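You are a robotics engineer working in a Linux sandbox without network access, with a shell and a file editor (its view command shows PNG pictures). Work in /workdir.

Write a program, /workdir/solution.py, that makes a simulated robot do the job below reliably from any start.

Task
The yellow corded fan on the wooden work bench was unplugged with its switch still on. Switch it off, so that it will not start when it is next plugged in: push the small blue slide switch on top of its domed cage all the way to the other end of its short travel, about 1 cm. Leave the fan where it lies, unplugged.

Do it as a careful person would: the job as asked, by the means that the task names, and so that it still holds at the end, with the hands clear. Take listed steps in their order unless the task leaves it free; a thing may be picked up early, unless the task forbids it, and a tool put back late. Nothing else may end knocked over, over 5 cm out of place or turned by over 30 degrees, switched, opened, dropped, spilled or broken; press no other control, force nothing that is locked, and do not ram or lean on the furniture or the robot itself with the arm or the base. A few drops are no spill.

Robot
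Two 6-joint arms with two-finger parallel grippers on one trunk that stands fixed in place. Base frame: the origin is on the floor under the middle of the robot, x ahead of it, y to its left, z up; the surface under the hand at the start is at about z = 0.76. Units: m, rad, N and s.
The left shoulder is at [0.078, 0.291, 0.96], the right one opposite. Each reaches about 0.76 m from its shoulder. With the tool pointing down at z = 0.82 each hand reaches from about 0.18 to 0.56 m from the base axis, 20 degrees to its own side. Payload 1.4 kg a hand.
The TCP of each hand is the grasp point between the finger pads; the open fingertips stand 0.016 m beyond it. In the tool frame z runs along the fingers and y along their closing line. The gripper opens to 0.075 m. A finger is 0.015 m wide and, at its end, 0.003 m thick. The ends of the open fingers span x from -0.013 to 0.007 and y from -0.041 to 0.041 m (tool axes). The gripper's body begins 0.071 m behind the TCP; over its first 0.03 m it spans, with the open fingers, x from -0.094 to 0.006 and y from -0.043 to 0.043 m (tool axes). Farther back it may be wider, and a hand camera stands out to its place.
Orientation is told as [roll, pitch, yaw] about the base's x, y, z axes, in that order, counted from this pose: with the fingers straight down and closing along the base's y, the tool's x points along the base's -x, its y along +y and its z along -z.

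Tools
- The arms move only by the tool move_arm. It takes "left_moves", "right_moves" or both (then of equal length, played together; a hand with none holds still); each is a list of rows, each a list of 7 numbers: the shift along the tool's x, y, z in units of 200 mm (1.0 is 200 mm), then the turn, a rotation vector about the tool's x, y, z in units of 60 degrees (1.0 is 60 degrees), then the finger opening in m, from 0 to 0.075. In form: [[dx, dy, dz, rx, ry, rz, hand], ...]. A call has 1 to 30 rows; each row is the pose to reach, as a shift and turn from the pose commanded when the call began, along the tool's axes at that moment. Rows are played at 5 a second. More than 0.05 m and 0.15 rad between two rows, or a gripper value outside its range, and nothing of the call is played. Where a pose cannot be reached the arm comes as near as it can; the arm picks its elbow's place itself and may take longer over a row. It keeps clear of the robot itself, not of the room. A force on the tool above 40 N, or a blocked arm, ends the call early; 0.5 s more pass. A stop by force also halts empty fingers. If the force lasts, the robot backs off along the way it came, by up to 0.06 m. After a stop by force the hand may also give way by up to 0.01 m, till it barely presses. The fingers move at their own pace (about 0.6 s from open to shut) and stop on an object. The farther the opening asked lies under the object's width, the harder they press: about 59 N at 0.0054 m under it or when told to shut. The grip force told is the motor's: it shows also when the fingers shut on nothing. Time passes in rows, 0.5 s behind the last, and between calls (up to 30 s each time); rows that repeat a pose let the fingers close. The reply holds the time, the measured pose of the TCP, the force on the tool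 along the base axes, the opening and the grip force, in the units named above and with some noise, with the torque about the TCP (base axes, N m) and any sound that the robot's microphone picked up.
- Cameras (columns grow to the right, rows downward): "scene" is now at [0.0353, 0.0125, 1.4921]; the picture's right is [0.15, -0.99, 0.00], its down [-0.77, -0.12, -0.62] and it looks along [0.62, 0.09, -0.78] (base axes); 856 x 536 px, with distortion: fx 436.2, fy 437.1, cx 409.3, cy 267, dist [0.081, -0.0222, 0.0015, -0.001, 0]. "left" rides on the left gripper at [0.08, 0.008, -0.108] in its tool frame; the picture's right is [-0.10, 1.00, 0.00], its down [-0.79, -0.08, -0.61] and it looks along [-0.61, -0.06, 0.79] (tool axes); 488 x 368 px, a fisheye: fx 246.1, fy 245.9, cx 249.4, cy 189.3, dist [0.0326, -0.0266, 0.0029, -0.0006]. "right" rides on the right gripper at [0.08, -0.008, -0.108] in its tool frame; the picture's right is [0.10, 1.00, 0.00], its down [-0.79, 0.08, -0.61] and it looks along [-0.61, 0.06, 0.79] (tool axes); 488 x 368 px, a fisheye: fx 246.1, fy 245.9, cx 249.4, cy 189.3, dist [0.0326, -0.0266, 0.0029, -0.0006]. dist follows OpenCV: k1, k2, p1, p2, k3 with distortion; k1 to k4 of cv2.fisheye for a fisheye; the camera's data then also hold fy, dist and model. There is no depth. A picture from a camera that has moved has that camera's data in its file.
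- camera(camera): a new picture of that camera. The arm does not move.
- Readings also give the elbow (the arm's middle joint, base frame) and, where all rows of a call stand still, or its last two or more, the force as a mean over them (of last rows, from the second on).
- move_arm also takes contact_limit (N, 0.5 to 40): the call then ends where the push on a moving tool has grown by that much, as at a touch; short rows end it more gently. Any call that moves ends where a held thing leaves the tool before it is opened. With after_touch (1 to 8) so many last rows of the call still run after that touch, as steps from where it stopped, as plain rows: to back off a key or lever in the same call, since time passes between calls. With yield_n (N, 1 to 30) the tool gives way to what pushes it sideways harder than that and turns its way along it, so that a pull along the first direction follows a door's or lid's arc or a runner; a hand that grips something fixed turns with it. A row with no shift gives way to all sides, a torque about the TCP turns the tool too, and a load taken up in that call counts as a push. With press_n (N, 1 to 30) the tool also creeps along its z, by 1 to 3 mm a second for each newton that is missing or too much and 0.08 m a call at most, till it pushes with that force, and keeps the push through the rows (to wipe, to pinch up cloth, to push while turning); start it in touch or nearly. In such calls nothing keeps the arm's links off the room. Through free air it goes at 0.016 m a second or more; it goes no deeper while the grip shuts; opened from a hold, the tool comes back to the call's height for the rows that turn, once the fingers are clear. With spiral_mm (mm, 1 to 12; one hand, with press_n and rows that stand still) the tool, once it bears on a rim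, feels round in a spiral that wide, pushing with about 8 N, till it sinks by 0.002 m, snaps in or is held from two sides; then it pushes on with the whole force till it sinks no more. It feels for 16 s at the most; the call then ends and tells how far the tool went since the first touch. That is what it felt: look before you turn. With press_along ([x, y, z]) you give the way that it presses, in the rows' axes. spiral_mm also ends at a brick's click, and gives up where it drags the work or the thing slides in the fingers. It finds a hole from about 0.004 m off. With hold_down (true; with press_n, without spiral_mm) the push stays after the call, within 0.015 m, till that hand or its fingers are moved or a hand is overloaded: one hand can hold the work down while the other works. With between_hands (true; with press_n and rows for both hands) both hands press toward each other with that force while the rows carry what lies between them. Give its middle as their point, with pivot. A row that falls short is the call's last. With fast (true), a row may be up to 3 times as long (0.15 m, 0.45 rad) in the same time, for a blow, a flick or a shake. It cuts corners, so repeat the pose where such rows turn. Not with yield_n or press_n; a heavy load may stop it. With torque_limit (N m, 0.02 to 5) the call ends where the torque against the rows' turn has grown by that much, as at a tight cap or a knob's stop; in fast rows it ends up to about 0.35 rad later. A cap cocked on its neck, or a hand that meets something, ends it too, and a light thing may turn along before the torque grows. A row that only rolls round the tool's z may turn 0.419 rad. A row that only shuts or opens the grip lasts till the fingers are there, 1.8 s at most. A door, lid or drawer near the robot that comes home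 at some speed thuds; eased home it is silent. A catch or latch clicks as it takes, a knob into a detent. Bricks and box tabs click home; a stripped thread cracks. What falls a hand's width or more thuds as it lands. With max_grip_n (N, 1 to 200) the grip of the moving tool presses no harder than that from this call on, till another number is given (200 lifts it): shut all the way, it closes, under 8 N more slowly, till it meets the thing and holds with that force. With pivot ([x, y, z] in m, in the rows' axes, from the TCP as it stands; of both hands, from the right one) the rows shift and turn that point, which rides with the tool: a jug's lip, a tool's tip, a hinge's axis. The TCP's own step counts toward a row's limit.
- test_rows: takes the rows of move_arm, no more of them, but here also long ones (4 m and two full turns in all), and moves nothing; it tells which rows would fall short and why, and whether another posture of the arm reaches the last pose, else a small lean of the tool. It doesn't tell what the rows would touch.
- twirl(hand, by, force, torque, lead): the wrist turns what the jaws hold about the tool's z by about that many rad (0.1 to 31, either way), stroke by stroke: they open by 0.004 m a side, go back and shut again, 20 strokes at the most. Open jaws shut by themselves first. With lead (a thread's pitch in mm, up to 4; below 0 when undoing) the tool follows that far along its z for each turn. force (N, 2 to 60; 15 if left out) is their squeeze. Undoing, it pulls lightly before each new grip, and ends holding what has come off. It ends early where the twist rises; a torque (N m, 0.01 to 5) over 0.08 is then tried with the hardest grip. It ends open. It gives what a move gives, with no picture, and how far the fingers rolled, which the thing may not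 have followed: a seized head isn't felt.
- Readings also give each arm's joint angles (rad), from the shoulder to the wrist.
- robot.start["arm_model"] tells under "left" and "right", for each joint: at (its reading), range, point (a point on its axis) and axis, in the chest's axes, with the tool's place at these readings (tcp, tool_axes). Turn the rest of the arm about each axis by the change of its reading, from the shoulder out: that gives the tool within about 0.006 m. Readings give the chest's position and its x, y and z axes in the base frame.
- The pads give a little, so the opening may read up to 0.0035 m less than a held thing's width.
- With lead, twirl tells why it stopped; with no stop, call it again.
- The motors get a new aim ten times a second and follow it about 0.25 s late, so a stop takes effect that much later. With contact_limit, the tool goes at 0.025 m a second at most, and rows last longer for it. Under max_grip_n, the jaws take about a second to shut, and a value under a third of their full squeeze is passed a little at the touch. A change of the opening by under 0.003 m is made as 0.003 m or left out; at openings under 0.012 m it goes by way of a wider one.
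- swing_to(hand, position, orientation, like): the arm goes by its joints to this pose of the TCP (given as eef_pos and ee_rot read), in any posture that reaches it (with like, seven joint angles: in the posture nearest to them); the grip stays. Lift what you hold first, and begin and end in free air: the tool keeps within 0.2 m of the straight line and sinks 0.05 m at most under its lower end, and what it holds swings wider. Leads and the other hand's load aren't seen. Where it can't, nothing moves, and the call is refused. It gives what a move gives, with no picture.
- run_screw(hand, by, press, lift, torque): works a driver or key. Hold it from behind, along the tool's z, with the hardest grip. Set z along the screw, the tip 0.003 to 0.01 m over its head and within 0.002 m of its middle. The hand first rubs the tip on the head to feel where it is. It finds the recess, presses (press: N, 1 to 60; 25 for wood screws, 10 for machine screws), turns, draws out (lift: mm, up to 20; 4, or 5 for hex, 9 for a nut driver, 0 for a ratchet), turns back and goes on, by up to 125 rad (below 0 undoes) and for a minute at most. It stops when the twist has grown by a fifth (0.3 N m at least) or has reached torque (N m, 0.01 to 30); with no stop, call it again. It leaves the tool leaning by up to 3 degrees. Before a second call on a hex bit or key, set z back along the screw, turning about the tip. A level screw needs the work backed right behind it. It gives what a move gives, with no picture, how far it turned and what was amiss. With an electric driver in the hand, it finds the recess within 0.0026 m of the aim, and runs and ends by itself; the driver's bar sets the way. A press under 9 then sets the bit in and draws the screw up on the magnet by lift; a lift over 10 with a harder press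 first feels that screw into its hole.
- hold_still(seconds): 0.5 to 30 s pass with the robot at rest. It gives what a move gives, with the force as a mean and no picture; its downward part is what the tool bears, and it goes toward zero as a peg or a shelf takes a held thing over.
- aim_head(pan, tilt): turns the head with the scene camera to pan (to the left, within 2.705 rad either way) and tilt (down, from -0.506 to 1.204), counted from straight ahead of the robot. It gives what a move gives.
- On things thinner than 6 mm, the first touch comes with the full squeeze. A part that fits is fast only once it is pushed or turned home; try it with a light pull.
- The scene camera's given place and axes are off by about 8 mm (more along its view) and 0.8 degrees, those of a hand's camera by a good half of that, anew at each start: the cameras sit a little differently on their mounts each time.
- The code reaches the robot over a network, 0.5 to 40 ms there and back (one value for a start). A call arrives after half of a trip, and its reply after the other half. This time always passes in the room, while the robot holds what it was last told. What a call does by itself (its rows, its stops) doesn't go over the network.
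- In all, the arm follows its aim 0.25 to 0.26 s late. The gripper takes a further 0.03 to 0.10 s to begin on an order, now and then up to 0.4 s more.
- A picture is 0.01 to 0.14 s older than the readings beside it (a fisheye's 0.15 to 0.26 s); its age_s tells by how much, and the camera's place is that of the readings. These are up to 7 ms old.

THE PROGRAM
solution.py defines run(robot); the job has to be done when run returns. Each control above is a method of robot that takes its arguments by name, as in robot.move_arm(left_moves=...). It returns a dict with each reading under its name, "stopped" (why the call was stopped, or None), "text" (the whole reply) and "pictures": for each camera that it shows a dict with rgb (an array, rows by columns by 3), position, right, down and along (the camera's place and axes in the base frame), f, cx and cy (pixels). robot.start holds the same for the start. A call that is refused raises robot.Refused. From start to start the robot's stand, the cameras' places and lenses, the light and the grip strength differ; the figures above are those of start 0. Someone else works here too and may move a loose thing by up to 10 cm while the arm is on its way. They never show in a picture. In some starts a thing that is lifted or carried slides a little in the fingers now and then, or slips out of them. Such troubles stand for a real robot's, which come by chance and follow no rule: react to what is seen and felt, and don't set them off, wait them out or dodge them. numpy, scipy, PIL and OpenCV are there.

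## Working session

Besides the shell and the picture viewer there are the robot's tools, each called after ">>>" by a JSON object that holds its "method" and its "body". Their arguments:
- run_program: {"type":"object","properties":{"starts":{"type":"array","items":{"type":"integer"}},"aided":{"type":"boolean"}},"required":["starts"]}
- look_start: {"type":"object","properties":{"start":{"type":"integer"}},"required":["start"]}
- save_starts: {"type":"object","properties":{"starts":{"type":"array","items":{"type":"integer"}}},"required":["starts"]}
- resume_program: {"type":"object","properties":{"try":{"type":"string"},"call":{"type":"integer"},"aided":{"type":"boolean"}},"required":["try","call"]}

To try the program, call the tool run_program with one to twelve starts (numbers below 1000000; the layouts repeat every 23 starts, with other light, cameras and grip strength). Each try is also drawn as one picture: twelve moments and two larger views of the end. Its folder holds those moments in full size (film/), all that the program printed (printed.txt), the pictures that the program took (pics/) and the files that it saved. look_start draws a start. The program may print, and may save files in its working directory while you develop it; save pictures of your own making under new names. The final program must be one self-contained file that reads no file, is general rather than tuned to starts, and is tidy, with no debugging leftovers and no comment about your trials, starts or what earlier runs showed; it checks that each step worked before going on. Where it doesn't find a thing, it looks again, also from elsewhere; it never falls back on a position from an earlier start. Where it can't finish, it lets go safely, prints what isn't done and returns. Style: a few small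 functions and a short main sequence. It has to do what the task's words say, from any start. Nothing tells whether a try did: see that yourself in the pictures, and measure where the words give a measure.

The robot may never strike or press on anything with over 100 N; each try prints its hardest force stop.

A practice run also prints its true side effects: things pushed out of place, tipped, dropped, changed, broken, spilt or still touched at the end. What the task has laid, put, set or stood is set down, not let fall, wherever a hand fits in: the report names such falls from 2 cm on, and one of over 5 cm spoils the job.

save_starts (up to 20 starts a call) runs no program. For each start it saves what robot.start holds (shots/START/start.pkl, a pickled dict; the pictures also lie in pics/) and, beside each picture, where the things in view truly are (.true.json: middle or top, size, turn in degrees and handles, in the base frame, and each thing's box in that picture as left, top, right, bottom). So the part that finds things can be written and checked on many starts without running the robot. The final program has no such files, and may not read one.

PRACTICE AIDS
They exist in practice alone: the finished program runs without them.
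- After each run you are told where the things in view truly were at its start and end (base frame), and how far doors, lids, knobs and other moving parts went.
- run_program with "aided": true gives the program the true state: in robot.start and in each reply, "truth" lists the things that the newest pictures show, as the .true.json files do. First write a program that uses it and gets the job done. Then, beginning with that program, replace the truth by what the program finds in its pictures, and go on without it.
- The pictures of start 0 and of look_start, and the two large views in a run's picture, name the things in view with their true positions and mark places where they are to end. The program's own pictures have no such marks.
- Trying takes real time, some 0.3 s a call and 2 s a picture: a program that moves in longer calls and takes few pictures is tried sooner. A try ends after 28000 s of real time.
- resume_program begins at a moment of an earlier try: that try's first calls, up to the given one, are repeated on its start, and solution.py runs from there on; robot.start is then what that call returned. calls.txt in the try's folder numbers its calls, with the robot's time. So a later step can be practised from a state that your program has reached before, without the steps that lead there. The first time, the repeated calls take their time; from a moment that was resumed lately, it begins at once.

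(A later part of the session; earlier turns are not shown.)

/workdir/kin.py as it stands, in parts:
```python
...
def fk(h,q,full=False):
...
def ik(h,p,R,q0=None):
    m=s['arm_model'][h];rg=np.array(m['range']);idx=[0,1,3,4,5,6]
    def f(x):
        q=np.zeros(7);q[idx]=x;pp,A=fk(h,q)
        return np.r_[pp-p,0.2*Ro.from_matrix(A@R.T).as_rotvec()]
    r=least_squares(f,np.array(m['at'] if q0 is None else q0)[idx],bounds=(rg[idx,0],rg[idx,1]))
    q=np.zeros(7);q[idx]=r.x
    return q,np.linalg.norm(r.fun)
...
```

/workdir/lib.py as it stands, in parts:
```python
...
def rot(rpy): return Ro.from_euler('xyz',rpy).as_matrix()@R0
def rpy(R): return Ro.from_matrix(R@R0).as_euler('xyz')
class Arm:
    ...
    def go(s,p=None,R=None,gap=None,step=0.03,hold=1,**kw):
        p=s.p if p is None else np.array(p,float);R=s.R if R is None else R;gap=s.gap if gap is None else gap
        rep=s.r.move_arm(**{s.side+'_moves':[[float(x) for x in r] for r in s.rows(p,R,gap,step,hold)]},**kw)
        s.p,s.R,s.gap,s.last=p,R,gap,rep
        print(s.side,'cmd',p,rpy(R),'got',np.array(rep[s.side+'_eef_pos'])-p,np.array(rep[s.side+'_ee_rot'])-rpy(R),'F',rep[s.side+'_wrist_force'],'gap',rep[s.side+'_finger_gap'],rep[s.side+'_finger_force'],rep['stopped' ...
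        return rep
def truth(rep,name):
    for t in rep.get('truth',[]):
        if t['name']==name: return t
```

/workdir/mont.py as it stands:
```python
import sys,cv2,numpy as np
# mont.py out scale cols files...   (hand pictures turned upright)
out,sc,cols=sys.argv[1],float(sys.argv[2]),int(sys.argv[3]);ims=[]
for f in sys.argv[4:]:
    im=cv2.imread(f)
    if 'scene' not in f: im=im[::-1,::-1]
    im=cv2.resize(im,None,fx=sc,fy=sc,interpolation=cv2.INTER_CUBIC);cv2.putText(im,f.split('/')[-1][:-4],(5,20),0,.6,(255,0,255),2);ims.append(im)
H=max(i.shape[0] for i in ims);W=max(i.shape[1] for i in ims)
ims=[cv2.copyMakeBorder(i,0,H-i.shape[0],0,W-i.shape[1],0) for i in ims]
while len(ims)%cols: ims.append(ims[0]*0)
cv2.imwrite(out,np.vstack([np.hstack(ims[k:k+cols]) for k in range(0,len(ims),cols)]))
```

>>> {"method": "run_program", "body": {"starts": [0], "aided": true}}

```text
start 0: the program ran to its end; ended at 26 s after 27 calls; force stops 0; side effects: none; picture: runs/005_start0/film.png
truly, at the start (base frame, m): desk fan switch middle [0.647, 0.004, 0.905], slid to 0.012 (shut 0.0, open 0.012); tester screwdriver middle [0.588, 0.185, 0.768], turned -13.0 degrees; desk fan motor cage middle [0.64, -0.019, 0.843], turned -3.0 degrees; desk fan cord middle [0.607, -0.286, 0.784]; tool drawer middle [0.424, 0.297, 0.644], slid to 0.0 (shut 0.0, open 0.32); paint brush middle [0.595, 0.293, 0.768], turned 2.0 degrees; desk fan impeller middle [0.64, -0.009, 0.797], turned to -0.0 degrees (shut 0.0, open 360.0); desk fan plug middle [0.616, -0.29, 0.767], turned 97.0 degrees; desk fan middle [0.64, -0.009, 0.776], turned -3.0 degrees
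truly, at the end (base frame, m): desk fan switch middle [0.633, 0.009, 0.905], slid to 0.0119 (shut 0.0, open 0.012); desk fan motor cage middle [0.627, -0.015, 0.843], turned -2.0 degrees; desk fan impeller middle [0.627, -0.005, 0.797], turned to -0.1 degrees (shut 0.0, open 360.0); desk fan middle [0.627, -0.005, 0.776], turned -2.0 degrees; desk fan screw 4 middle [0.548, -0.078, 0.792], turned -2.0 degrees; tester screwdriver middle [0.588, 0.185, 0.768], turned -13.0 degrees; screw dish middle [0.77, 0.194, 0.772], turned -93.0 degrees; paint brush middle [0.595, 0.293, 0.768], turned 2.0 degrees; desk fan cord middle [0.605, -0.286, 0.784]; desk fan plug middle [0.616, -0.29, 0.767], turned 97.0 degrees; sponge middle [0.513, -0.564, 0.776]; spray bottle middle [0.819, 0.362, 0.895], turned -73.0 degrees; spray bottle trigger middle [0.808, 0.397, 0.985], turned to -0.0 degrees (shut 0.0, open 20.0)
truly, parts that move: desk fan switch slides from 0 (shut) to 12 (open) mm: 12 at the start, 11.8 to 12 on the way, 11.9 at the end; tool drawer slides from 0 (shut) to 320 (open) mm: 0 at the start, 0 to 0 on the way, 0 at the end; desk fan impeller turns from 0 (shut) to 360 (open) degrees: -0 at the start, -0.1 to -0 on the way, -0.1 at the end; spray bottle trigger turns from 0 (shut) to 20 (open) degrees: -0 at the start, -0 to -0 on the way, -0 at the end
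 [ 0.0074 -0.0029  0.0081] [-0.035 -0.032  0.029] F [7.6, -5.3, 1.1] gap 0.0109 50.5 None []
[9.93, -6.66, 2.04] [0.07, 0.07, -0.03] [0.565, 0.929, 0.0, 1.011, 0.232, 1.997, 0.297] []
   TRUTH ([0.647, 0.004, 0.905], 0.012) ([0.64, -0.019, 0.843], -3.0, 0)
left cmd [0.628  0.0046 0.913 ] [ 0.   -1.   -0.05] got [ 0.009  -0.004   0.0088] [-0.047 -0.042  0.038] F [9.1, -4.7, 1.1] gap 0.0109 50.1 None []
[11.23, -6.45, 1.18] [0.08, 0.12, 0.0] [0.567, 0.915, 0.0, 1.04, 0.202, 1.998, 0.297] []
   TRUTH ([0.646, 0.004, 0.906], 0.0119) ([0.64, -0.019, 0.843], -3.0, 0)
left cmd [0.625  0.0047 0.913 ] [ 0.   -1.   -0.05] got [ 0.0101 -0.0036  0.0089] [-0.05  -0.045  0.041] F [9.3, -4.3, -0.1] gap 0.0109 50.0 None []
[11.84, -7.07, 0.94] [0.05, 0.08, 0.04] [0.567, 0.902, 0.0, 1.066, 0.185, 1.998, 0.297] []
   TRUTH ([0.645, 0.005, 0.906], 0.0118) ([0.638, -0.018, 0.843], -3.0, 0)
left cmd [0.622  0.0049 0.913 ] [ 0.   -1.   -0.05] got [ 0.0114 -0.0025  0.0084] [-0.049 -0.044  0.043] F [8.8, -4.5, 0.7] gap 0.0109 49.7 None []
[11.41, -6.15, 0.59] [0.17, 0.06, -0.03] [0.569, 0.895, 0.0, 1.08, 0.182, 2.002, 0.298] []
   TRUTH ([0.643, 0.006, 0.905], 0.0118) ([0.636, -0.017, 0.843], -3.0, 0)
left cmd [0.619 0.005 0.913] [ 0.   -1.   -0.05] got [ 0.0108 -0.002   0.0084] [-0.047 -0.044  0.047] F [7.7, -3.5, 1.7] gap 0.0109 49.7 None []
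[9.55, -4.72, 0.85] [0.05, 0.06, -0.06] [0.572, 0.88, 0.0, 1.107, 0.173, 2.011, 0.304] []
   TRUTH ([0.64, 0.007, 0.905], 0.0119) ([0.633, -0.016, 0.843], -2.0, 0)
left cmd [0.616  0.0052 0.913 ] [ 0.   -1.   -0.05] got [ 0.0107 -0.0009  0.0084] [-0.044 -0.042  0.044] F [6.9, -5.2, 0.7] gap 0.0109 49.8 None []
[9.34, -4.97, 0.74] [0.09, 0.01, -0.06] [0.574, 0.866, 0.0, 1.131, 0.164, 2.012, 0.305] []
   TRUTH ([0.636, 0.008, 0.905], 0.0119) ([0.63, -0.015, 0.843], -2.0, 0)
left cmd [0.613  0.0053 0.913 ] [ 0.   -1.   -0.05] got [ 0.0105 -0.0006  0.0082] [-0.044 -0.042  0.046] F [8.0, -4.2, 2.1] gap 0.0109 50.0 None []
[9.74, -4.93, 0.84] [0.05, 0.07, 0.01] [0.576, 0.853, 0.0, 1.154, 0.155, 2.016, 0.307] []
   TRUTH ([0.633, 0.009, 0.905], 0.0119) ([0.627, -0.015, 0.843], -2.0, 0)
left cmd [0.613  0.0053 0.913 ] [ 0.   -1.   -0.05] got [0.0114 0.0004 0.0082] [-0.044 -0.044  0.048] F [-0.1, 0.3, -0.3] gap 0.0298 0.0 None []
left cmd [0.613  0.0053 0.963 ] [ 0.   -1.   -0.05] got [-0.0001  0.0049 -0.0158] [ 0.025  0.019 -0.016] F [1.1, -0.1, -2.4] gap 0.0298 0.0 None []
   TRUTH ([0.633, 0.009, 0.905], 0.0119) ([0.627, -0.015, 0.843], -2.0, 0)
```

```bash
cd /workdir; cat > body.py <<'E'
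def tr(robot,c='left'):
    r=robot.camera(camera=c)
    s=truth(r,'desk fan switch');f=truth(r,'desk fan motor cage')
    print('   TRUTH',s and (s['centre'],s['now']),f and (f['centre'],f['yaw'],f['tilt']))
def extra(r):
    return [l for l in r['text'].split('\n') if not l.startswith(('left','right','t:','chest','head'))]
def run(robot):
    t=truth(robot.start,'desk fan switch')
    sw=np.array(t['centre']);ax=np.array(t['axis']);yaw=np.arctan2(ax[1],ax[0]);lat=np.array([-ax[1],ax[0],0])
    c=sw-0.006*ax-0.014*lat;c[2]=0
    L=Arm(robot,'left');Rr=Arm(robot,'right')
    az=yaw+0.45;d=np.array([np.cos(az),np.sin(az),0])
    r=Rr.go(c-0.16*d+[0,0,0.9],rot([0,-1.0,az+0.1]),gap=0.0)
    r=Rr.go(c-0.13*d+[0,0,0.835])
    tr(robot,'right')
    r=Rr.go(c-0.09*d+[0,0,0.835],step=0.01)
    tr(robot,'right')
    r=Rr.go(c-0.08*d+[0,0,0.835],step=0.01)
    tr(robot,'right')
    r=L.go(sw+[-0.08,0.05,0.12],rot([0,-0.8,0]))
    r=L.go(sw+[-0.01,0.0,0.035],rot([0,-1.0,yaw]),gap=0.03);print(extra(r))
    r=L.go(sw+[-0.007,0.0,0.008],step=0.004,hold=2);print(r['left_mean force'],extra(r))
    r=L.go(gap=0,hold=4,max_grip_n=50)
    tr(robot);tr(robot,'right');tr(robot,'scene')
    for k in range(12):
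        r=L.go(L.p-0.004*ax,step=0.002,hold=2);print(r['left_mean force'],r['right_mean force'],np.array(r['right_eef_pos'])-Rr.p,extra(r))
        tr(robot)
    tr(robot,'right');tr(robot,'scene')
    r=L.go(gap=0.03,hold=4)
    r=L.go(L.p+[0,0,0.05])
    tr(robot)
E
cat lib.py body.py > solution.py
```

```text
(no output)
```

>>> {"method": "run_program", "body": {"starts": [0], "aided": true}}

```text
start 0: the program ran to its end; ended at 37 s after 43 calls; force stops 0; side effects: fan back is still touched; picture: runs/006_start0/film.png
truly, at the start (base frame, m): desk fan switch middle [0.647, 0.004, 0.905], slid to 0.012 (shut 0.0, open 0.012); tester screwdriver middle [0.588, 0.185, 0.768], turned -13.0 degrees; desk fan motor cage middle [0.64, -0.019, 0.843], turned -3.0 degrees; desk fan cord middle [0.607, -0.286, 0.784]; tool drawer middle [0.424, 0.297, 0.644], slid to 0.0 (shut 0.0, open 0.32); paint brush middle [0.595, 0.293, 0.768], turned 2.0 degrees; desk fan impeller middle [0.64, -0.009, 0.797], turned to -0.0 degrees (shut 0.0, open 360.0); desk fan plug middle [0.616, -0.29, 0.767], turned 97.0 degrees; desk fan middle [0.64, -0.009, 0.776], turned -3.0 degrees
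truly, at the end (base frame, m): desk fan switch middle [0.639, 0.031, 0.905], slid to 0.012 (shut 0.0, open 0.012); desk fan screw 4 middle [0.566, -0.067, 0.792], turned 5.0 degrees; desk fan motor cage middle [0.635, 0.007, 0.843], turned 5.0 degrees; desk fan impeller middle [0.634, 0.016, 0.797], turned to 0.0 degrees (shut 0.0, open 360.0); desk fan middle [0.634, 0.016, 0.776], turned 5.0 degrees; desk fan screw 1 middle [0.551, 0.085, 0.792], turned 5.0 degrees; tester screwdriver middle [0.588, 0.185, 0.768], turned -13.0 degrees; desk fan cord middle [0.607, -0.279, 0.785]; screw dish middle [0.77, 0.194, 0.772], turned -93.0 degrees; paint brush middle [0.595, 0.293, 0.768], turned 2.0 degrees; tool drawer middle [0.424, 0.297, 0.644], slid to 0.0 (shut 0.0, open 0.32); spray bottle middle [0.819, 0.362, 0.895], turned -73.0 degrees; spray bottle trigger middle [0.808, 0.397, 0.985], turned to -0.0 degrees (shut 0.0, open 20.0)
truly, parts that move: desk fan switch slides from 0 (shut) to 12 (open) mm: 12 at the start, 11.6 to 12 on the way, 12 at the end; tool drawer slides from 0 (shut) to 320 (open) mm: 0 at the start, 0 to 0 on the way, 0 at the end; desk fan impeller turns from 0 (shut) to 360 (open) degrees: -0 at the start, -0.1 to -0 on the way, 0 at the end; spray bottle trigger turns from 0 (shut) to 20 (open) degrees: -0 at the start, -0 to -0 on the way, -0 at the end
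1.   -0.05] got [0.0166 0.0067 0.0088] [-0.043 -0.056  0.078] F [9.4, -3.5, 0.9] gap 0.0109 42.4 None []
[11.74, -4.74, 0.12] [-6.57, -2.7, 1.17] [-0.0133 -0.0018 -0.0119] []
   TRUTH ([0.647, 0.017, 0.905], 0.0117) ([0.642, -0.006, 0.843], 1.0, 0)
left cmd [0.612  0.0054 0.913 ] [ 0.   -1.   -0.05] got [0.0179 0.0095 0.0085] [-0.045 -0.058  0.088] F [10.8, -2.9, -0.3] gap 0.0109 41.8 None []
[11.64, -4.33, -0.05] [-7.14, -2.49, 1.47] [-0.0142 -0.0022 -0.0128] []
   TRUTH ([0.644, 0.021, 0.905], 0.0117) ([0.639, -0.003, 0.843], 2.0, 0)
left cmd [0.608  0.0056 0.913 ] [ 0.   -1.   -0.05] got [0.0187 0.0117 0.0088] [-0.046 -0.063  0.095] F [11.1, -3.5, -0.3] gap 0.0109 41.9 None []
[12.19, -4.35, 0.06] [-6.73, -2.69, 1.38] [-0.0155 -0.0017 -0.0138] []
   TRUTH ([0.642, 0.023, 0.906], 0.0117) ([0.637, 0.0, 0.843], 2.0, 0)
left cmd [0.604  0.0058 0.913 ] [ 0.   -1.   -0.05] got [0.0212 0.0123 0.0094] [-0.049 -0.066  0.1  ] F [15.8, -5.6, -0.6] gap 0.0109 42.3 None []
[12.47, -3.89, 0.25] [-7.25, -2.52, 1.69] [-0.0162 -0.0012 -0.0142] []
   TRUTH ([0.64, 0.024, 0.906], 0.0116) ([0.636, 0.001, 0.843], 2.0, 0)
left cmd [0.6   0.006 0.913] [ 0.   -1.   -0.05] got [0.0228 0.0133 0.0097] [-0.049 -0.07   0.108] F [11.4, -2.4, 0.7] gap 0.0109 42.2 None []
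[13.41, -3.96, 0.06] [-6.78, -2.16, 1.71] [-0.0175 -0.0009 -0.0148] []
   TRUTH ([0.638, 0.026, 0.907], 0.0116) ([0.634, 0.002, 0.844], 3.0, 1)
left cmd [0.596  0.0062 0.913 ] [ 0.   -1.   -0.05] got [0.0229 0.0147 0.0109] [-0.052 -0.075  0.115] F [10.5, -3.0, 0.2] gap 0.0109 42.6 None []
[13.14, -4.24, 0.14] [-6.99, -2.54, 1.71] [-0.0192 -0.     -0.016 ] []
   TRUTH ([0.634, 0.027, 0.908], 0.0116) ([0.632, 0.004, 0.845], 4.0, 1)
left cmd [0.592  0.0064 0.913 ] [ 0.   -1.   -0.05] got [0.0237 0.0153 0.0118] [-0.053 -0.08   0.12 ] F [11.1, -2.5, -0.9] gap 0.0109 42.7 None []
[12.01, -3.38, -1.44] [-7.05, -2.43, 1.82] [-0.0205  0.0004 -0.0168] []
   TRUTH ([0.631, 0.028, 0.909], 0.0116) ([0.63, 0.005, 0.846], 4.0, 2)
   TRUTH ([0.631, 0.028, 0.909], 0.0116) ([0.63, 0.005, 0.846], 4.0, 2)
   TRUTH ([0.631, 0.028, 0.909], 0.0116) ([0.63, 0.005, 0.846], 4.0, 2)
left cmd [0.592  0.0064 0.913 ] [ 0.   -1.   -0.05] got [ 0.0089 -0.0001  0.0066] [-0.028 -0.042  0.04 ] F [5.9, -3.9, 0.0] gap 0.0299 0.1 None []
left cmd [0.592  0.0064 0.963 ] [ 0.   -1.   -0.05] got [ 0.0015  0.0025 -0.0164] [ 0.035  0.019 -0.022] F [1.4, -0.2, -2.1] gap 0.0299 0.0 None []
   TRUTH ([0.639, 0.031, 0.905], 0.012) ([0.635, 0.007, 0.843], 5.0, 0)
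```

```bash
cd /workdir; D=$(ls -d runs/* | tail -1); cut -c1-250 $D/printed.txt; ls $D/pics/*.png | xargs -n1 basename | tr '\n' ' '
```

```text
right cmd [ 0.4929 -0.072   0.9   ] [ 0.  -1.   0.5] got [0.0025 0.0015 0.0059] [-0.003 -0.011 -0.005] F [-1.2, 0.0, 2.0] gap 0.0 39.9 None []
right cmd [ 0.5206 -0.0603  0.835 ] [ 0.  -1.   0.5] got [-0.0024  0.0004  0.0012] [-0.002  0.003 -0.006] F [-3.0, 0.1, 1.5] gap 0.0 39.8 None []
   TRUTH ([0.647, 0.004, 0.905], 0.012) ([0.64, -0.019, 0.843], -3.0, 0)
right cmd [ 0.5574 -0.0448  0.835 ] [ 0.  -1.   0.5] got [-0.0082 -0.001  -0.0052] [ 0.007  0.024 -0.008] F [-6.3, -1.3, 0.7] gap 0.0 40.6 None []
   TRUTH ([0.647, 0.004, 0.905], 0.012) ([0.64, -0.018, 0.843], -3.0, 0)
right cmd [ 0.5666 -0.0409  0.835 ] [ 0.  -1.   0.5] got [-0.0136 -0.0018 -0.0121] [ 0.012  0.052 -0.008] F [-6.3, -3.2, 0.5] gap 0.0 39.7 None []
   TRUTH ([0.652, 0.005, 0.905], 0.012) ([0.645, -0.018, 0.843], -3.0, 0)
left cmd [0.567 0.054 1.025] [ 0.  -0.8  0. ] got [-0.0018  0.0021  0.0041] [-0.014  0.006  0.014] F [-6.5, 4.6, -3.4] gap 0.075 0.1 None []
left cmd [0.637 0.004 0.94 ] [ 0.   -1.   -0.05] got [-0.002   0.0026  0.0016] [-0.011  0.002  0.01 ] F [4.6, -2.9, 2.1] gap 0.0301 0.0 None []
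[]
left cmd [0.64  0.004 0.913] [ 0.   -1.   -0.05] got [-0.0004  0.0004  0.0099] [-0.021 -0.011  0.02 ] F [0.7, 0.3, 0.7] gap 0.0301 0.0 None []
[1.8, -0.65, 2.0] []
left cmd [0.64  0.004 0.913] [ 0.   -1.   -0.05] got [ 0.0004 -0.0006  0.0086] [-0.024 -0.012  0.022] F [-3.1, 2.7, 0.5] gap 0.0109 41.9 None []
   TRUTH ([0.653, 0.006, 0.905], 0.012) ([0.646, -0.017, 0.843], -3.0, 0)
   TRUTH ([0.653, 0.006, 0.905], 0.012) ([0.646, -0.017, 0.843], -3.0, 0)
   TRUTH ([0.653, 0.006, 0.905], 0.012) ([0.646, -0.017, 0.843], -3.0, 0)
left cmd [0.636  0.0042 0.913 ] [ 0.   -1.   -0.05] got [ 0.0039 -0.0017  0.0088] [-0.026 -0.016  0.024] F [5.5, -3.2, 3.1] gap 0.0109 42.3 None []
[6.71, -4.12, 2.85] [-6.48, -2.56, 1.06] [-0.0124 -0.0012 -0.0107] []
   TRUTH ([0.653, 0.006, 0.905], 0.012) ([0.646, -0.017, 0.843], -3.0, 0)
left cmd [0.632  0.0044 0.913 ] [ 0.   -1.   -0.05] got [ 0.0076 -0.002   0.0089] [-0.035 -0.026  0.031] F [7.8, -3.8, 1.4] gap 0.0109 42.1 None []
[8.56, -5.24, 2.42] [-6.23, -2.22, 0.66] [-0.0124 -0.0012 -0.0107] []
   TRUTH ([0.653, 0.006, 0.905], 0.012) ([0.646, -0.017, 0.843], -3.0, 0)
left cmd [0.628  0.0046 0.913 ] [ 0.   -1.   -0.05] got [ 0.0107 -0.0009  0.0088] [-0.044 -0.039  0.043] F [8.0, -3.9, 0.8] gap 0.0109 41.8 None []
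[10.68, -5.51, 0.97] [-6.62, -2.43, 0.91] [-0.0124 -0.0012 -0.0107] []
   TRUTH ([0.652, 0.007, 0.905], 0.0119) ([0.646, -0.016, 0.843], -2.0, 0)
left cmd [0.624  0.0048 0.913 ] [ 0.   -1.   -0.05] got [0.0133 0.0007 0.0089] [-0.044 -0.045  0.052] F [9.0, -3.7, 1.2] gap 0.0109 41.8 None []
[9.28, -3.91, 0.43] [-6.46, -2.4, 1.05] [-0.0124 -0.0012 -0.0108] []
   TRUTH ([0.651, 0.01, 0.905], 0.0118) ([0.645, -0.014, 0.843], -2.0, 0)
left cmd [0.62  0.005 0.913] [ 0.   -1.   -0.05] got [0.0153 0.0039 0.0088] [-0.044 -0.051  0.065] F [8.5, -5.0, 0.1] gap 0.0109 41.9 None []
[10.12, -4.23, 0.28] [-7.12, -2.34, 0.92] [-0.0127 -0.0013 -0.0111] []
   TRUTH ([0.65, 0.013, 0.905], 0.0118) ([0.644, -0.01, 0.843], 0.0, 0)
left cmd [0.616  0.0052 0.913 ] [ 0.   -1.   -0.05] got [0.0166 0.0067 0.0088] [-0.043 -0.056  0.078] F [9.4, -3.5, 0.9] gap 0.0109 42.4 None []
[11.74, -4.74, 0.12] [-6.57, -2.7, 1.17] [-0.0133 -0.0018 -0.0119] []
   TRUTH ([0.647, 0.017, 0.905], 0.0117) ([0.642, -0.006, 0.843], 1.0, 0)
left cmd [0.612  0.0054 0.913 ] [ 0.   -1.   -0.05] got [0.0179 0.0095 0.0085] [-0.045 -0.058  0.088] F [10.8, -2.9, -0.3] gap 0.0109 41.8 None []
[11.64, -4.33, -0.05] [-7.14, -2.49, 1.47] [-0.0142 -0.0022 -0.0128] []
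   TRUTH ([0.644, 0.021, 0.905], 0.0117) ([0.639, -0.003, 0.843], 2.0, 0)
left cmd [0.608  0.0056 0.913 ] [ 0.   -1.   -0.05] got [0.0187 0.0117 0.0088] [-0.046 -0.063  0.095] F [11.1, -3.5, -0.3] gap 0.0109 41.9 None []
[12.19, -4.35, 0.06] [-6.73, -2.69, 1.38] [-0.0155 -0.0017 -0.0138] []
   TRUTH ([0.642, 0.023, 0.906], 0.0117) ([0.637, 0.0, 0.843], 2.0, 0)
left cmd [0.604  0.0058 0.913 ] [ 0.   -1.   -0.05] got [0.0212 0.0123 0.0094] [-0.049 -0.066  0.1  ] F [15.8, -5.6, -0.6] gap 0.0109 42.3 None []
[12.47, -3.89, 0.25] [-7.25, -2.52, 1.69] [-0.0162 -0.0012 -0.0142] []
   TRUTH ([0.64, 0.024, 0.906], 0.0116) ([0.636, 0.001, 0.843], 2.0, 0)
left cmd [0.6   0.006 0.913] [ 0.   -1.   -0.05] got [0.0228 0.0133 0.0097] [-0.049 -0.07   0.108] F [11.4, -2.4, 0.7] gap 0.0109 42.2 None []
[13.41, -3.96, 0.06] [-6.78, -2.16, 1.71] [-0.0175 -0.0009 -0.0148] []
   TRUTH ([0.638, 0.026, 0.907], 0.0116) ([0.634, 0.002, 0.844], 3.0, 1)
left cmd [0.596  0.0062 0.913 ] [ 0.   -1.   -0.05] got [0.0229 0.0147 0.0109] [-0.052 -0.075  0.115] F [10.5, -3.0, 0.2] gap 0.0109 42.6 None []
[13.14, -4.24, 0.14] [-6.99, -2.54, 1.71] [-0.0192 -0.     -0.016 ] []
   TRUTH ([0.634, 0.027, 0.908], 0.0116) ([0.632, 0.004, 0.845], 4.0, 1)
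left cmd [0.592  0.0064 0.913 ] [ 0.   -1.   -0.05] got [0.0237 0.0153 0.0118] [-0.053 -0.08   0.12 ] F [11.1, -2.5, -0.9] gap 0.0109 42.7 None []
[12.01, -3.38, -1.44] [-7.05, -2.43, 1.82] [-0.0205  0.0004 -0.0168] []
   TRUTH ([0.631, 0.028, 0.909], 0.0116) ([0.63, 0.005, 0.846], 4.0, 2)
   TRUTH ([0.631, 0.028, 0.909], 0.0116) ([0.63, 0.005, 0.846], 4.0, 2)
   TRUTH ([0.631, 0.028, 0.909], 0.0116) ([0.63, 0.005, 0.846], 4.0, 2)
left cmd [0.592  0.0064 0.913 ] [ 0.   -1.   -0.05] got [ 0.0089 -0.0001  0.0066] [-0.028 -0.042  0.04 ] F [5.9, -3.9, 0.0] gap 0.0299 0.1 None []
left cmd [0.592  0.0064 0.963 ] [ 0.   -1.   -0.05] got [ 0.0015  0.0025 -0.0164] [ 0.035  0.019 -0.022] F [1.4, -0.2, -2.1] gap 0.0299 0.0 None []
   TRUTH ([0.639, 0.031, 0.905], 0.012) ([0.635, 0.007, 0.843], 5.0, 0)
000_left.png 000_right.png 000_scene.png 003_right.png 006_right.png 008_right.png 014_left.png 015_right.png 016_scene.png 018_left.png 020_left.png 022_left.png 025_left.png 027_left.png 029_left.png 031_left.png 034_left.png 036_left.png 038_left.png 040_left.png 043_left.png 044_right.png 045_scene.png 048_left.png 
```

```bash
cd /workdir; P=runs/006_start0/pics; python3 mont.py m.png 1.15 2 $P/014_left.png $P/015_right.png $P/043_left.png $P/044_right.png $P/016_scene.png $P/045_scene.png
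```

```text
(no output)
```

View /workdir/m.png

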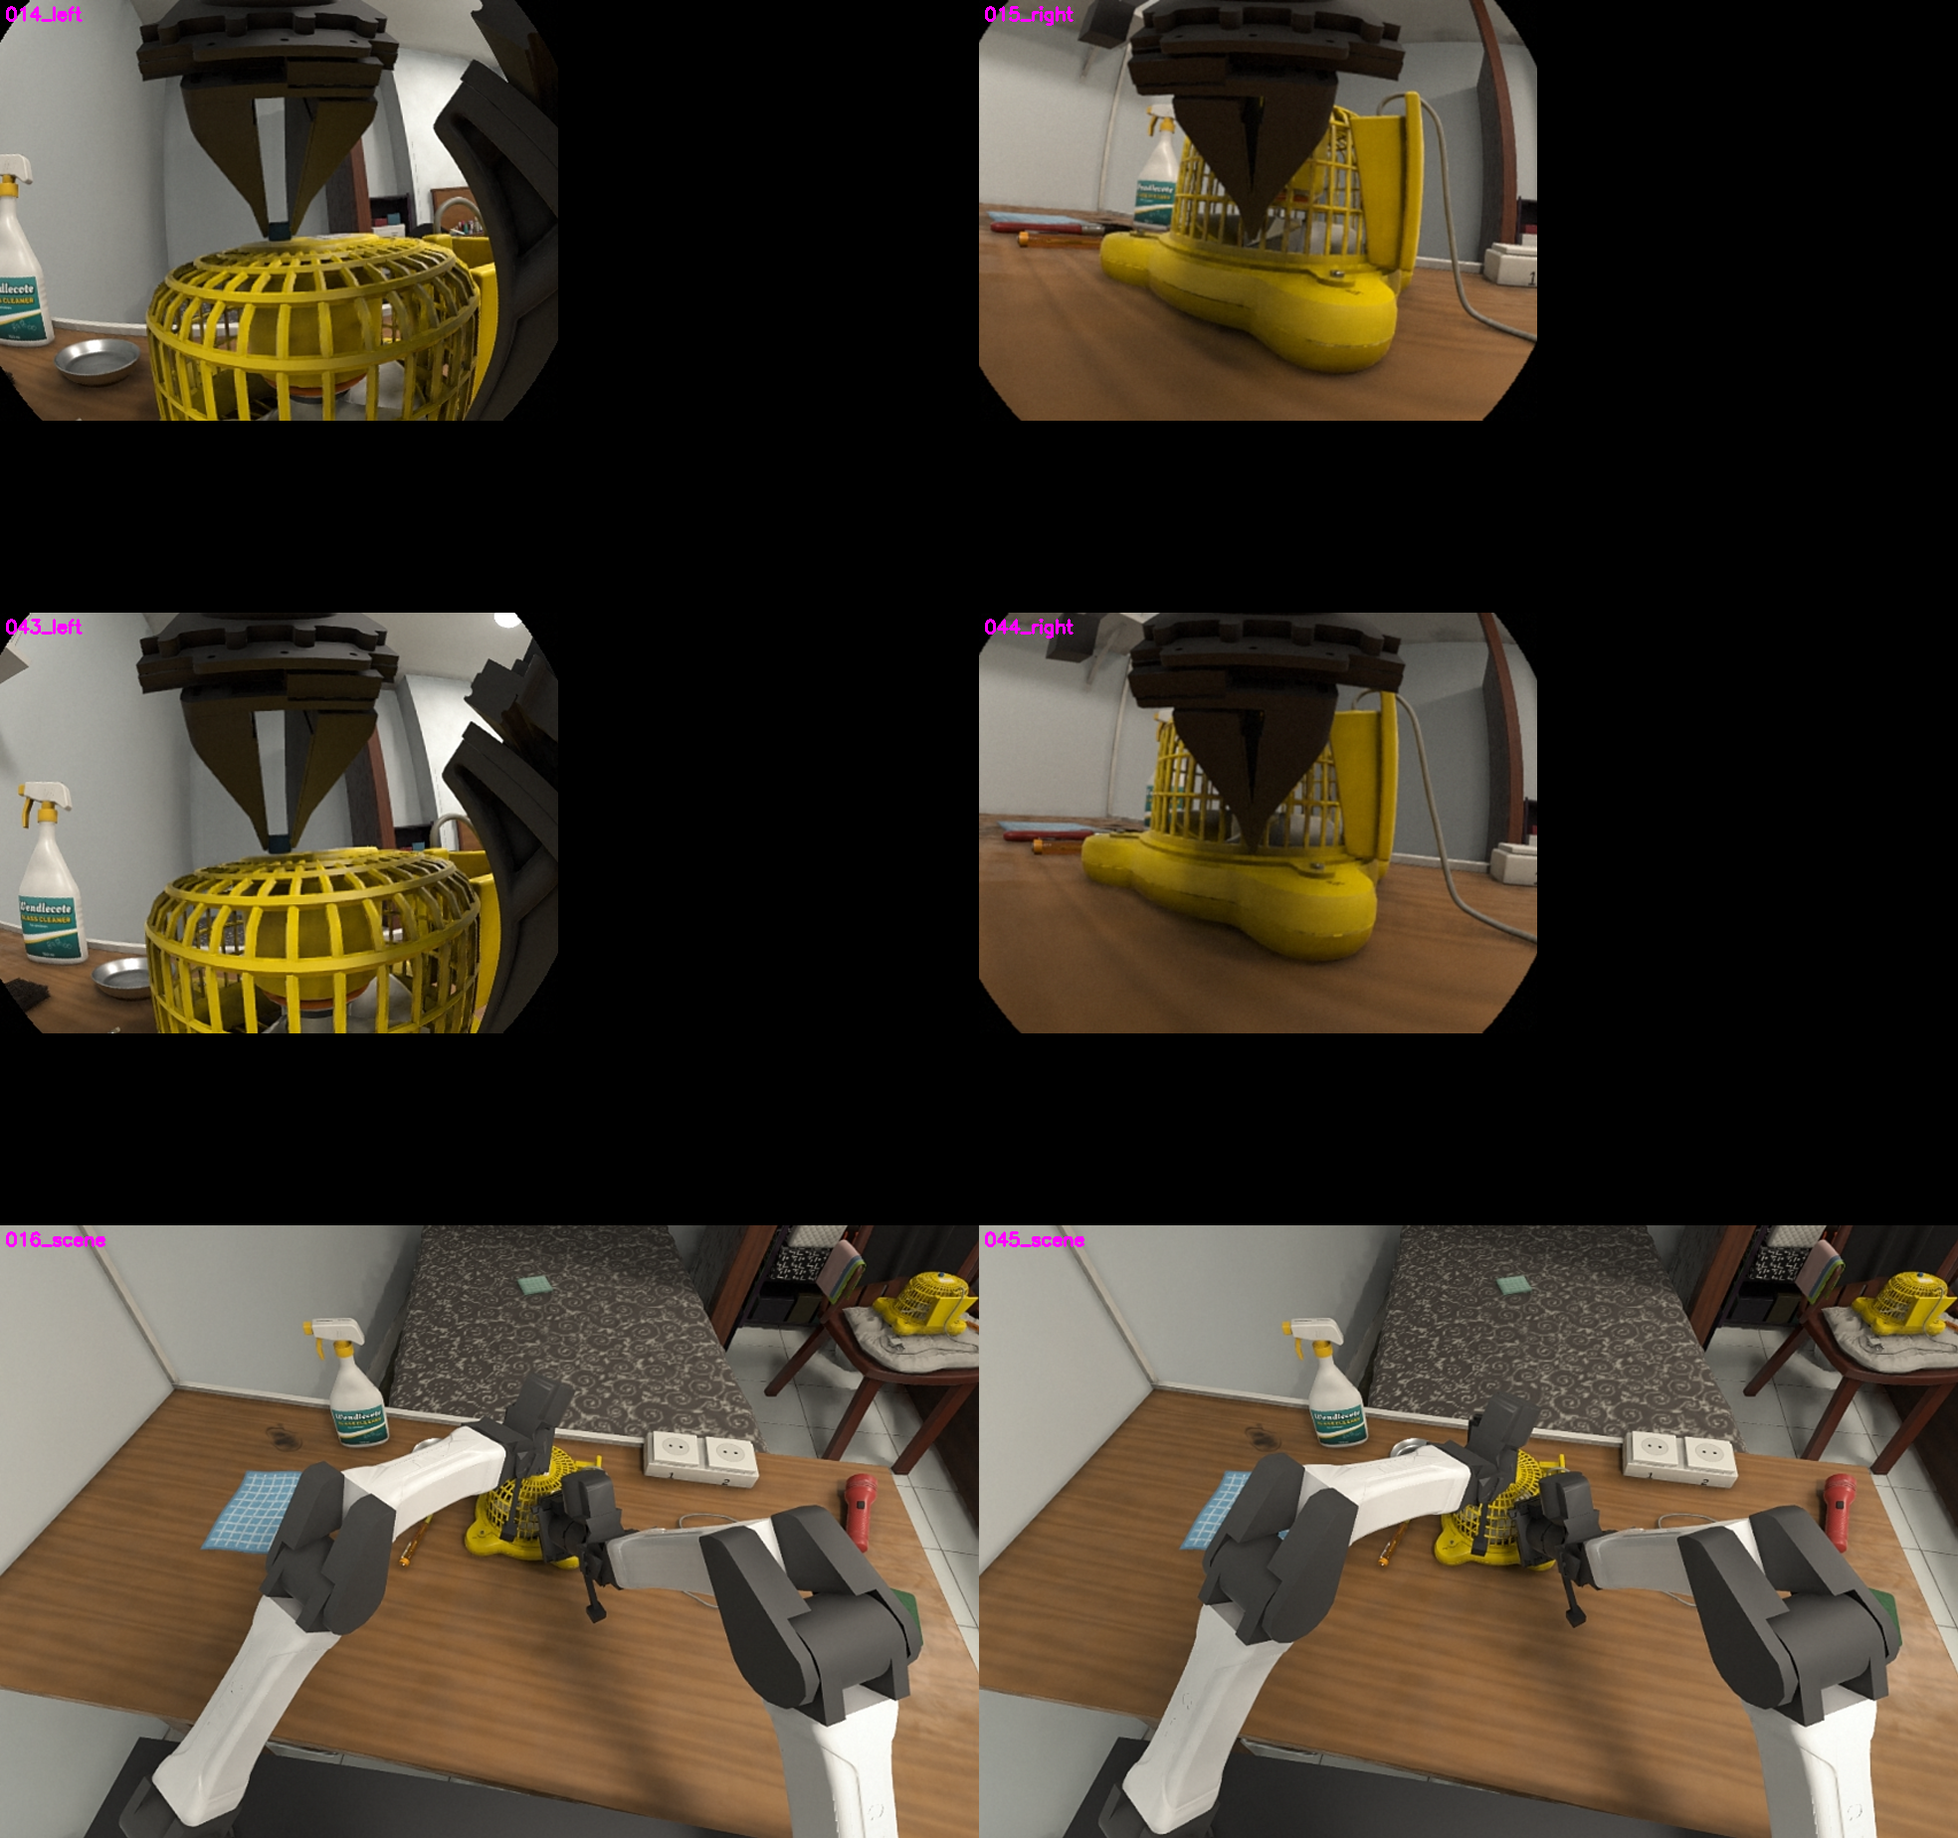

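```bash
cd /workdir; cat > fitk.py <<'E'
from kin import *
import re
np.set_printoptions(precision=3,suppress=True,linewidth=150)
def jac(h,q):
    p,A=fk(h,q);J=[]
    for i in [0,1,3,4,5,6]:
        d=np.array(q,float);d[i]+=1e-5;pp,AA=fk(h,d)
        J.append(np.r_[pp-p,Ro.from_matrix(AA@A.T).as_rotvec()]/1e-5)
    return np.array(J).T
if __name__=='__main__':
  L=open('runs/005_start0/printed.txt').read().split('\n')
  def arr(s): return [np.array([float(x) for x in re.split('[ ,]+',a.strip()) if x]) for a in re.findall(r'\[([^\[\]]*)\]',s)]
  for i,l in enumerate(L):
    if l.startswith('left cmd') and i+1<len(L) and L[i+1].count('[')==4:
        a=arr(l);b=arr(L[i+1]);q=b[2]
        qc,e=ik('left',a[0],rot(a[1]),q);qm,e=ik('left',a[0]+a[2],rot(a[1]+a[3]),q)
        tau=-jac('left',q).T@np.r_[b[0],b[1]]
        dq=(qc-qm)[[0,1,3,4,5,6]]
        print(dq,tau,tau/dq,(qm-q))
E
python3 fitk.py
```

```text
[-0.001  0.     0.024 -0.011 -0.002 -0.002] [-0.579  2.224  2.705  1.723  0.352 -0.195] [ 446.596 6068.032  112.614 -155.03  -210.939   93.431] [-0.001  0.     0.    -0.     0.002 -0.    -0.   ]
[ 0.001 -0.001  0.019  0.009  0.     0.001] [-0.786  1.79   2.803  1.927  0.418 -0.155] [-1328.09  -1289.964   149.143   207.178   870.612  -150.855] [-0.    -0.001  0.     0.003 -0.003 -0.    -0.002]
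[ 0.003 -0.007  0.02   0.024  0.003  0.003] [-0.911  1.659  3.116  2.218  0.557 -0.2  ] [-315.41  -249.467  154.645   90.556  197.937  -78.267] [-0.001 -0.001  0.     0.001 -0.003 -0.    -0.001]
[ 0.003 -0.007  0.015  0.042  0.004  0.004] [-0.356  1.087  2.922  2.159  0.484 -0.197] [-116.919 -156.919  189.246   51.879  121.807  -54.782] [-0.    -0.001  0.     0.002 -0.001 -0.    -0.001]
[ 0.005 -0.008  0.015  0.047  0.005  0.005] [-0.492  1.014  3.076  2.298  0.533 -0.266] [-105.626 -127.187  201.454   49.23   112.894  -56.108] [ 0.001  0.001  0.    -0.     0.001  0.001  0.   ]
[ 0.007 -0.012  0.022  0.043  0.004  0.005] [-0.154  0.725  2.737  2.058  0.415 -0.087] [-21.411 -59.222 125.637  47.597  93.914 -19.03 ] [-0.001 -0.001  0.     0.002 -0.002 -0.     0.001]
[ 0.006 -0.01   0.019  0.042 -0.002  0.001] [ 0.085  0.859  2.466  1.788  0.348 -0.12 ] [  13.956  -82.927  131.191   42.12  -190.516  -90.78 ] [ 0.    -0.     0.     0.001 -0.001 -0.     0.   ]
[ 0.008 -0.008  0.016  0.041 -0.     0.003] [-0.11   0.805  2.459  1.784  0.363 -0.094] [  -14.098   -98.131   150.839    43.534 -1523.952   -31.93 ] [-0.001 -0.001  0.     0.001  0.    -0.001 -0.001]
[ 0.008 -0.007  0.014  0.042 -0.002  0.002] [ 0.105  0.846  2.564  1.823  0.316 -0.165] [  13.612 -117.163  185.716   43.4   -154.747  -92.041] [ 0.    -0.001  0.     0.002 -0.    -0.001  0.001]
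```

```bash
cd /workdir; cat > body.py <<'E'
import json
def tr(robot,c='left'):
    r=robot.camera(camera=c)
    s=truth(r,'desk fan switch');f=truth(r,'desk fan motor cage')
    print('   TRUTH',s and (s['centre'],s['now']),f and (f['centre'],f['yaw'],f['tilt']))
def extra(r):
    return [l for l in r['text'].split('\n') if not l.startswith(('left','right','t:','chest','head'))]
def log(robot,A):
    r=robot.hold_still(seconds=1.0);h=A.side
    print('LOG',json.dumps(dict(h=h,p=list(A.p),rpy=list(rpy(A.R)),q=r[h+'_joint angles'],pm=r[h+'_eef_pos'],rm=r[h+'_ee_rot'],F=r.get(h+'_mean force',r[h+'_wrist_force']),T=r[h+'_ft_torque'],gap=r[h+'_finger_gap'])),extra(r))
def run(robot):
    t=truth(robot.start,'desk fan switch')
    sw=np.array(t['centre']);ax=np.array(t['axis']);yaw=np.arctan2(ax[1],ax[0]);lat=np.array([-ax[1],ax[0],0])
    L=Arm(robot,'left');Rr=Arm(robot,'right')
    r=Rr.go([0.33,-0.33,1.05],rot([0,-0.5,0.3]))
    r=L.go(sw+[-0.08,0.0,0.08],rot([0,-0.8,0]));log(robot,L)
    r=L.go(sw+[-0.01,0.0,0.035],rot([0,-1.0,yaw]),gap=0.03);log(robot,L)
    r=L.go(sw+[-0.007,0.0,0.008],step=0.004,hold=2);log(robot,L)
    r=L.go(gap=0,hold=4,max_grip_n=59);log(robot,L)
    tr(robot)
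    for k in range(7):
        r=L.go(L.p-[0,0,0.01],step=0.004,hold=0);log(robot,L)
        if k%2==0: tr(robot)
    for k in range(8):
        r=L.go(L.p-0.005*ax,step=0.002,hold=0);log(robot,L)
        tr(robot)
    r=L.go(L.p+[0.02,0,0.06])
    r=L.go(gap=0.03,hold=4)
    r=L.go(L.p+[0,0,0.05])
    tr(robot)
E
cat lib.py body.py > solution.py
```

```text
(no output)
```

>>> {"method": "run_program", "body": {"starts": [0], "aided": true}}

```text
start 0: the program ran to its end; ended at 60 s after 56 calls; force stops 0; side effects: none; picture: runs/007_start0/film.png
truly, at the start (base frame, m): desk fan switch middle [0.647, 0.004, 0.905], slid to 0.012 (shut 0.0, open 0.012); tester screwdriver middle [0.588, 0.185, 0.768], turned -13.0 degrees; desk fan motor cage middle [0.64, -0.019, 0.843], turned -3.0 degrees; desk fan cord middle [0.607, -0.286, 0.784]; tool drawer middle [0.424, 0.297, 0.644], slid to 0.0 (shut 0.0, open 0.32); paint brush middle [0.595, 0.293, 0.768], turned 2.0 degrees; desk fan impeller middle [0.64, -0.009, 0.797], turned to -0.0 degrees (shut 0.0, open 360.0); desk fan plug middle [0.616, -0.29, 0.767], turned 97.0 degrees; desk fan middle [0.64, -0.009, 0.776], turned -3.0 degrees
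truly, at the end (base frame, m): desk fan switch middle [0.636, 0.001, 0.905], slid to 0.0119 (shut 0.0, open 0.012); desk fan motor cage middle [0.629, -0.022, 0.843], turned -3.0 degrees; desk fan impeller middle [0.629, -0.013, 0.797], turned to 0.1 degrees (shut 0.0, open 360.0); desk fan screw 1 middle [0.557, 0.067, 0.792], turned -3.0 degrees; desk fan middle [0.629, -0.013, 0.776], turned -3.0 degrees; desk fan screw 4 middle [0.55, -0.085, 0.792], turned -3.0 degrees; tester screwdriver middle [0.588, 0.185, 0.768], turned -13.0 degrees; screw dish middle [0.77, 0.194, 0.772], turned -93.0 degrees; paint brush middle [0.595, 0.293, 0.768], turned 2.0 degrees; desk fan cord middle [0.605, -0.287, 0.784]; desk fan plug middle [0.616, -0.29, 0.767], turned 97.0 degrees; sponge middle [0.513, -0.564, 0.776]; spray bottle middle [0.819, 0.362, 0.895], turned -73.0 degrees; spray bottle trigger middle [0.808, 0.397, 0.985], turned to -0.0 degrees (shut 0.0, open 20.0); tool drawer middle [0.424, 0.297, 0.644], slid to 0.0 (shut 0.0, open 0.32)
truly, parts that move: desk fan switch slides from 0 (shut) to 12 (open) mm: 12 at the start, 11.8 to 12 on the way, 11.9 at the end; tool drawer slides from 0 (shut) to 320 (open) mm: 0 at the start, 0 to 0 on the way, 0 at the end; desk fan impeller turns from 0 (shut) to 360 (open) degrees: -0 at the start, -0.4 to 0.1 on the way, 0.1 at the end; spray bottle trigger turns from 0 (shut) to 20 (open) degrees: -0 at the start, -0 to -0 on the way, -0 at the end
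ot [ 0.0359 -0.014   0.077 ] [-0.309 -0.21   0.289] F [7.1, -2.5, 7.1] gap 0.0109 59.1 None []
LOG {"h": "left", "p": [0.615, 0.005250000000000001, 0.843], "rpy": [0.0, -1.0, -0.04995839572194277], "q": [0.574, 0.904, 0.0, 1.223, -0.175, 2.025, 0.29], "pm": [0.6509, -0.0087, 0.9199], "rm": [-0.309, -1.21, 0.239], "F": [6.26, -3.1, 6.22], "T": [0.19, -0.1, -0.05], "gap": 0.0109} []
   TRUTH ([0.664, -0.006, 0.905], 0.0119) ([0.657, -0.029, 0.843], -3.0, 0)
left cmd [0.61   0.0055 0.843 ] [ 0.   -1.   -0.05] got [ 0.0371 -0.0138  0.0771] [-0.316 -0.21   0.298] F [6.0, -2.9, 6.5] gap 0.0109 58.8 None []
LOG {"h": "left", "p": [0.61, 0.005500000000000001, 0.843], "rpy": [0.0, -1.0, -0.04995839572194277], "q": [0.578, 0.89, 0.0, 1.25, -0.185, 2.028, 0.293], "pm": [0.6471, -0.0083, 0.92], "rm": [-0.316, -1.21, 0.248], "F": [6.53, -2.89, 6.12], "T": [0.17, -0.12, -0.06], "gap": 0.0109} []
   TRUTH ([0.66, -0.005, 0.905], 0.0118) ([0.653, -0.028, 0.843], -3.0, 0)
left cmd [0.605  0.0058 0.843 ] [ 0.   -1.   -0.05] got [ 0.037  -0.0136  0.0774] [-0.323 -0.21   0.307] F [9.6, -5.1, 4.9] gap 0.0109 58.8 None []
LOG {"h": "left", "p": [0.605, 0.005750000000000002, 0.843], "rpy": [0.0, -1.0, -0.04995839572194277], "q": [0.581, 0.869, 0.0, 1.286, -0.201, 2.035, 0.298], "pm": [0.6417, -0.0077, 0.92], "rm": [-0.323, -1.208, 0.257], "F": [6.8, -2.9, 6.11], "T": [0.19, -0.05, -0.05], "gap": 0.0109} []
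   TRUTH ([0.655, -0.005, 0.905], 0.0118) ([0.648, -0.027, 0.843], -3.0, 0)
left cmd [0.6   0.006 0.843] [ 0.   -1.   -0.05] got [ 0.0366 -0.0128  0.0771] [-0.326 -0.208  0.312] F [7.3, -2.5, 5.0] gap 0.0109 59.1 None []
LOG {"h": "left", "p": [0.6, 0.006000000000000002, 0.843], "rpy": [0.0, -1.0, -0.04995839572194277], "q": [0.586, 0.852, 0.0, 1.321, -0.213, 2.04, 0.304], "pm": [0.6365, -0.0068, 0.92], "rm": [-0.326, -1.206, 0.262], "F": [6.34, -2.67, 5.78], "T": [0.11, -0.13, -0.02], "gap": 0.0109} []
   TRUTH ([0.65, -0.004, 0.905], 0.0118) ([0.643, -0.027, 0.843], -3.0, 0)
left cmd [0.62  0.006 0.903] [ 0.   -1.   -0.05] got [ 0.0077 -0.0052  0.0204] [-0.079 -0.072  0.073] F [-2.7, 3.3, 0.8] gap 0.0107 58.9 None []
left cmd [0.62  0.006 0.903] [ 0.   -1.   -0.05] got [ 0.0038 -0.0032  0.0163] [-0.046 -0.047  0.043] F [-4.8, 4.1, 1.1] gap 0.0298 0.0 None []
left cmd [0.62  0.006 0.953] [ 0.   -1.   -0.05] got [-0.0035  0.0019 -0.0155] [ 0.03   0.019 -0.022] F [-1.8, 0.8, -2.2] gap 0.0298 0.1 None []
   TRUTH ([0.636, 0.001, 0.905], 0.0119) ([0.629, -0.022, 0.843], -3.0, 0)
```

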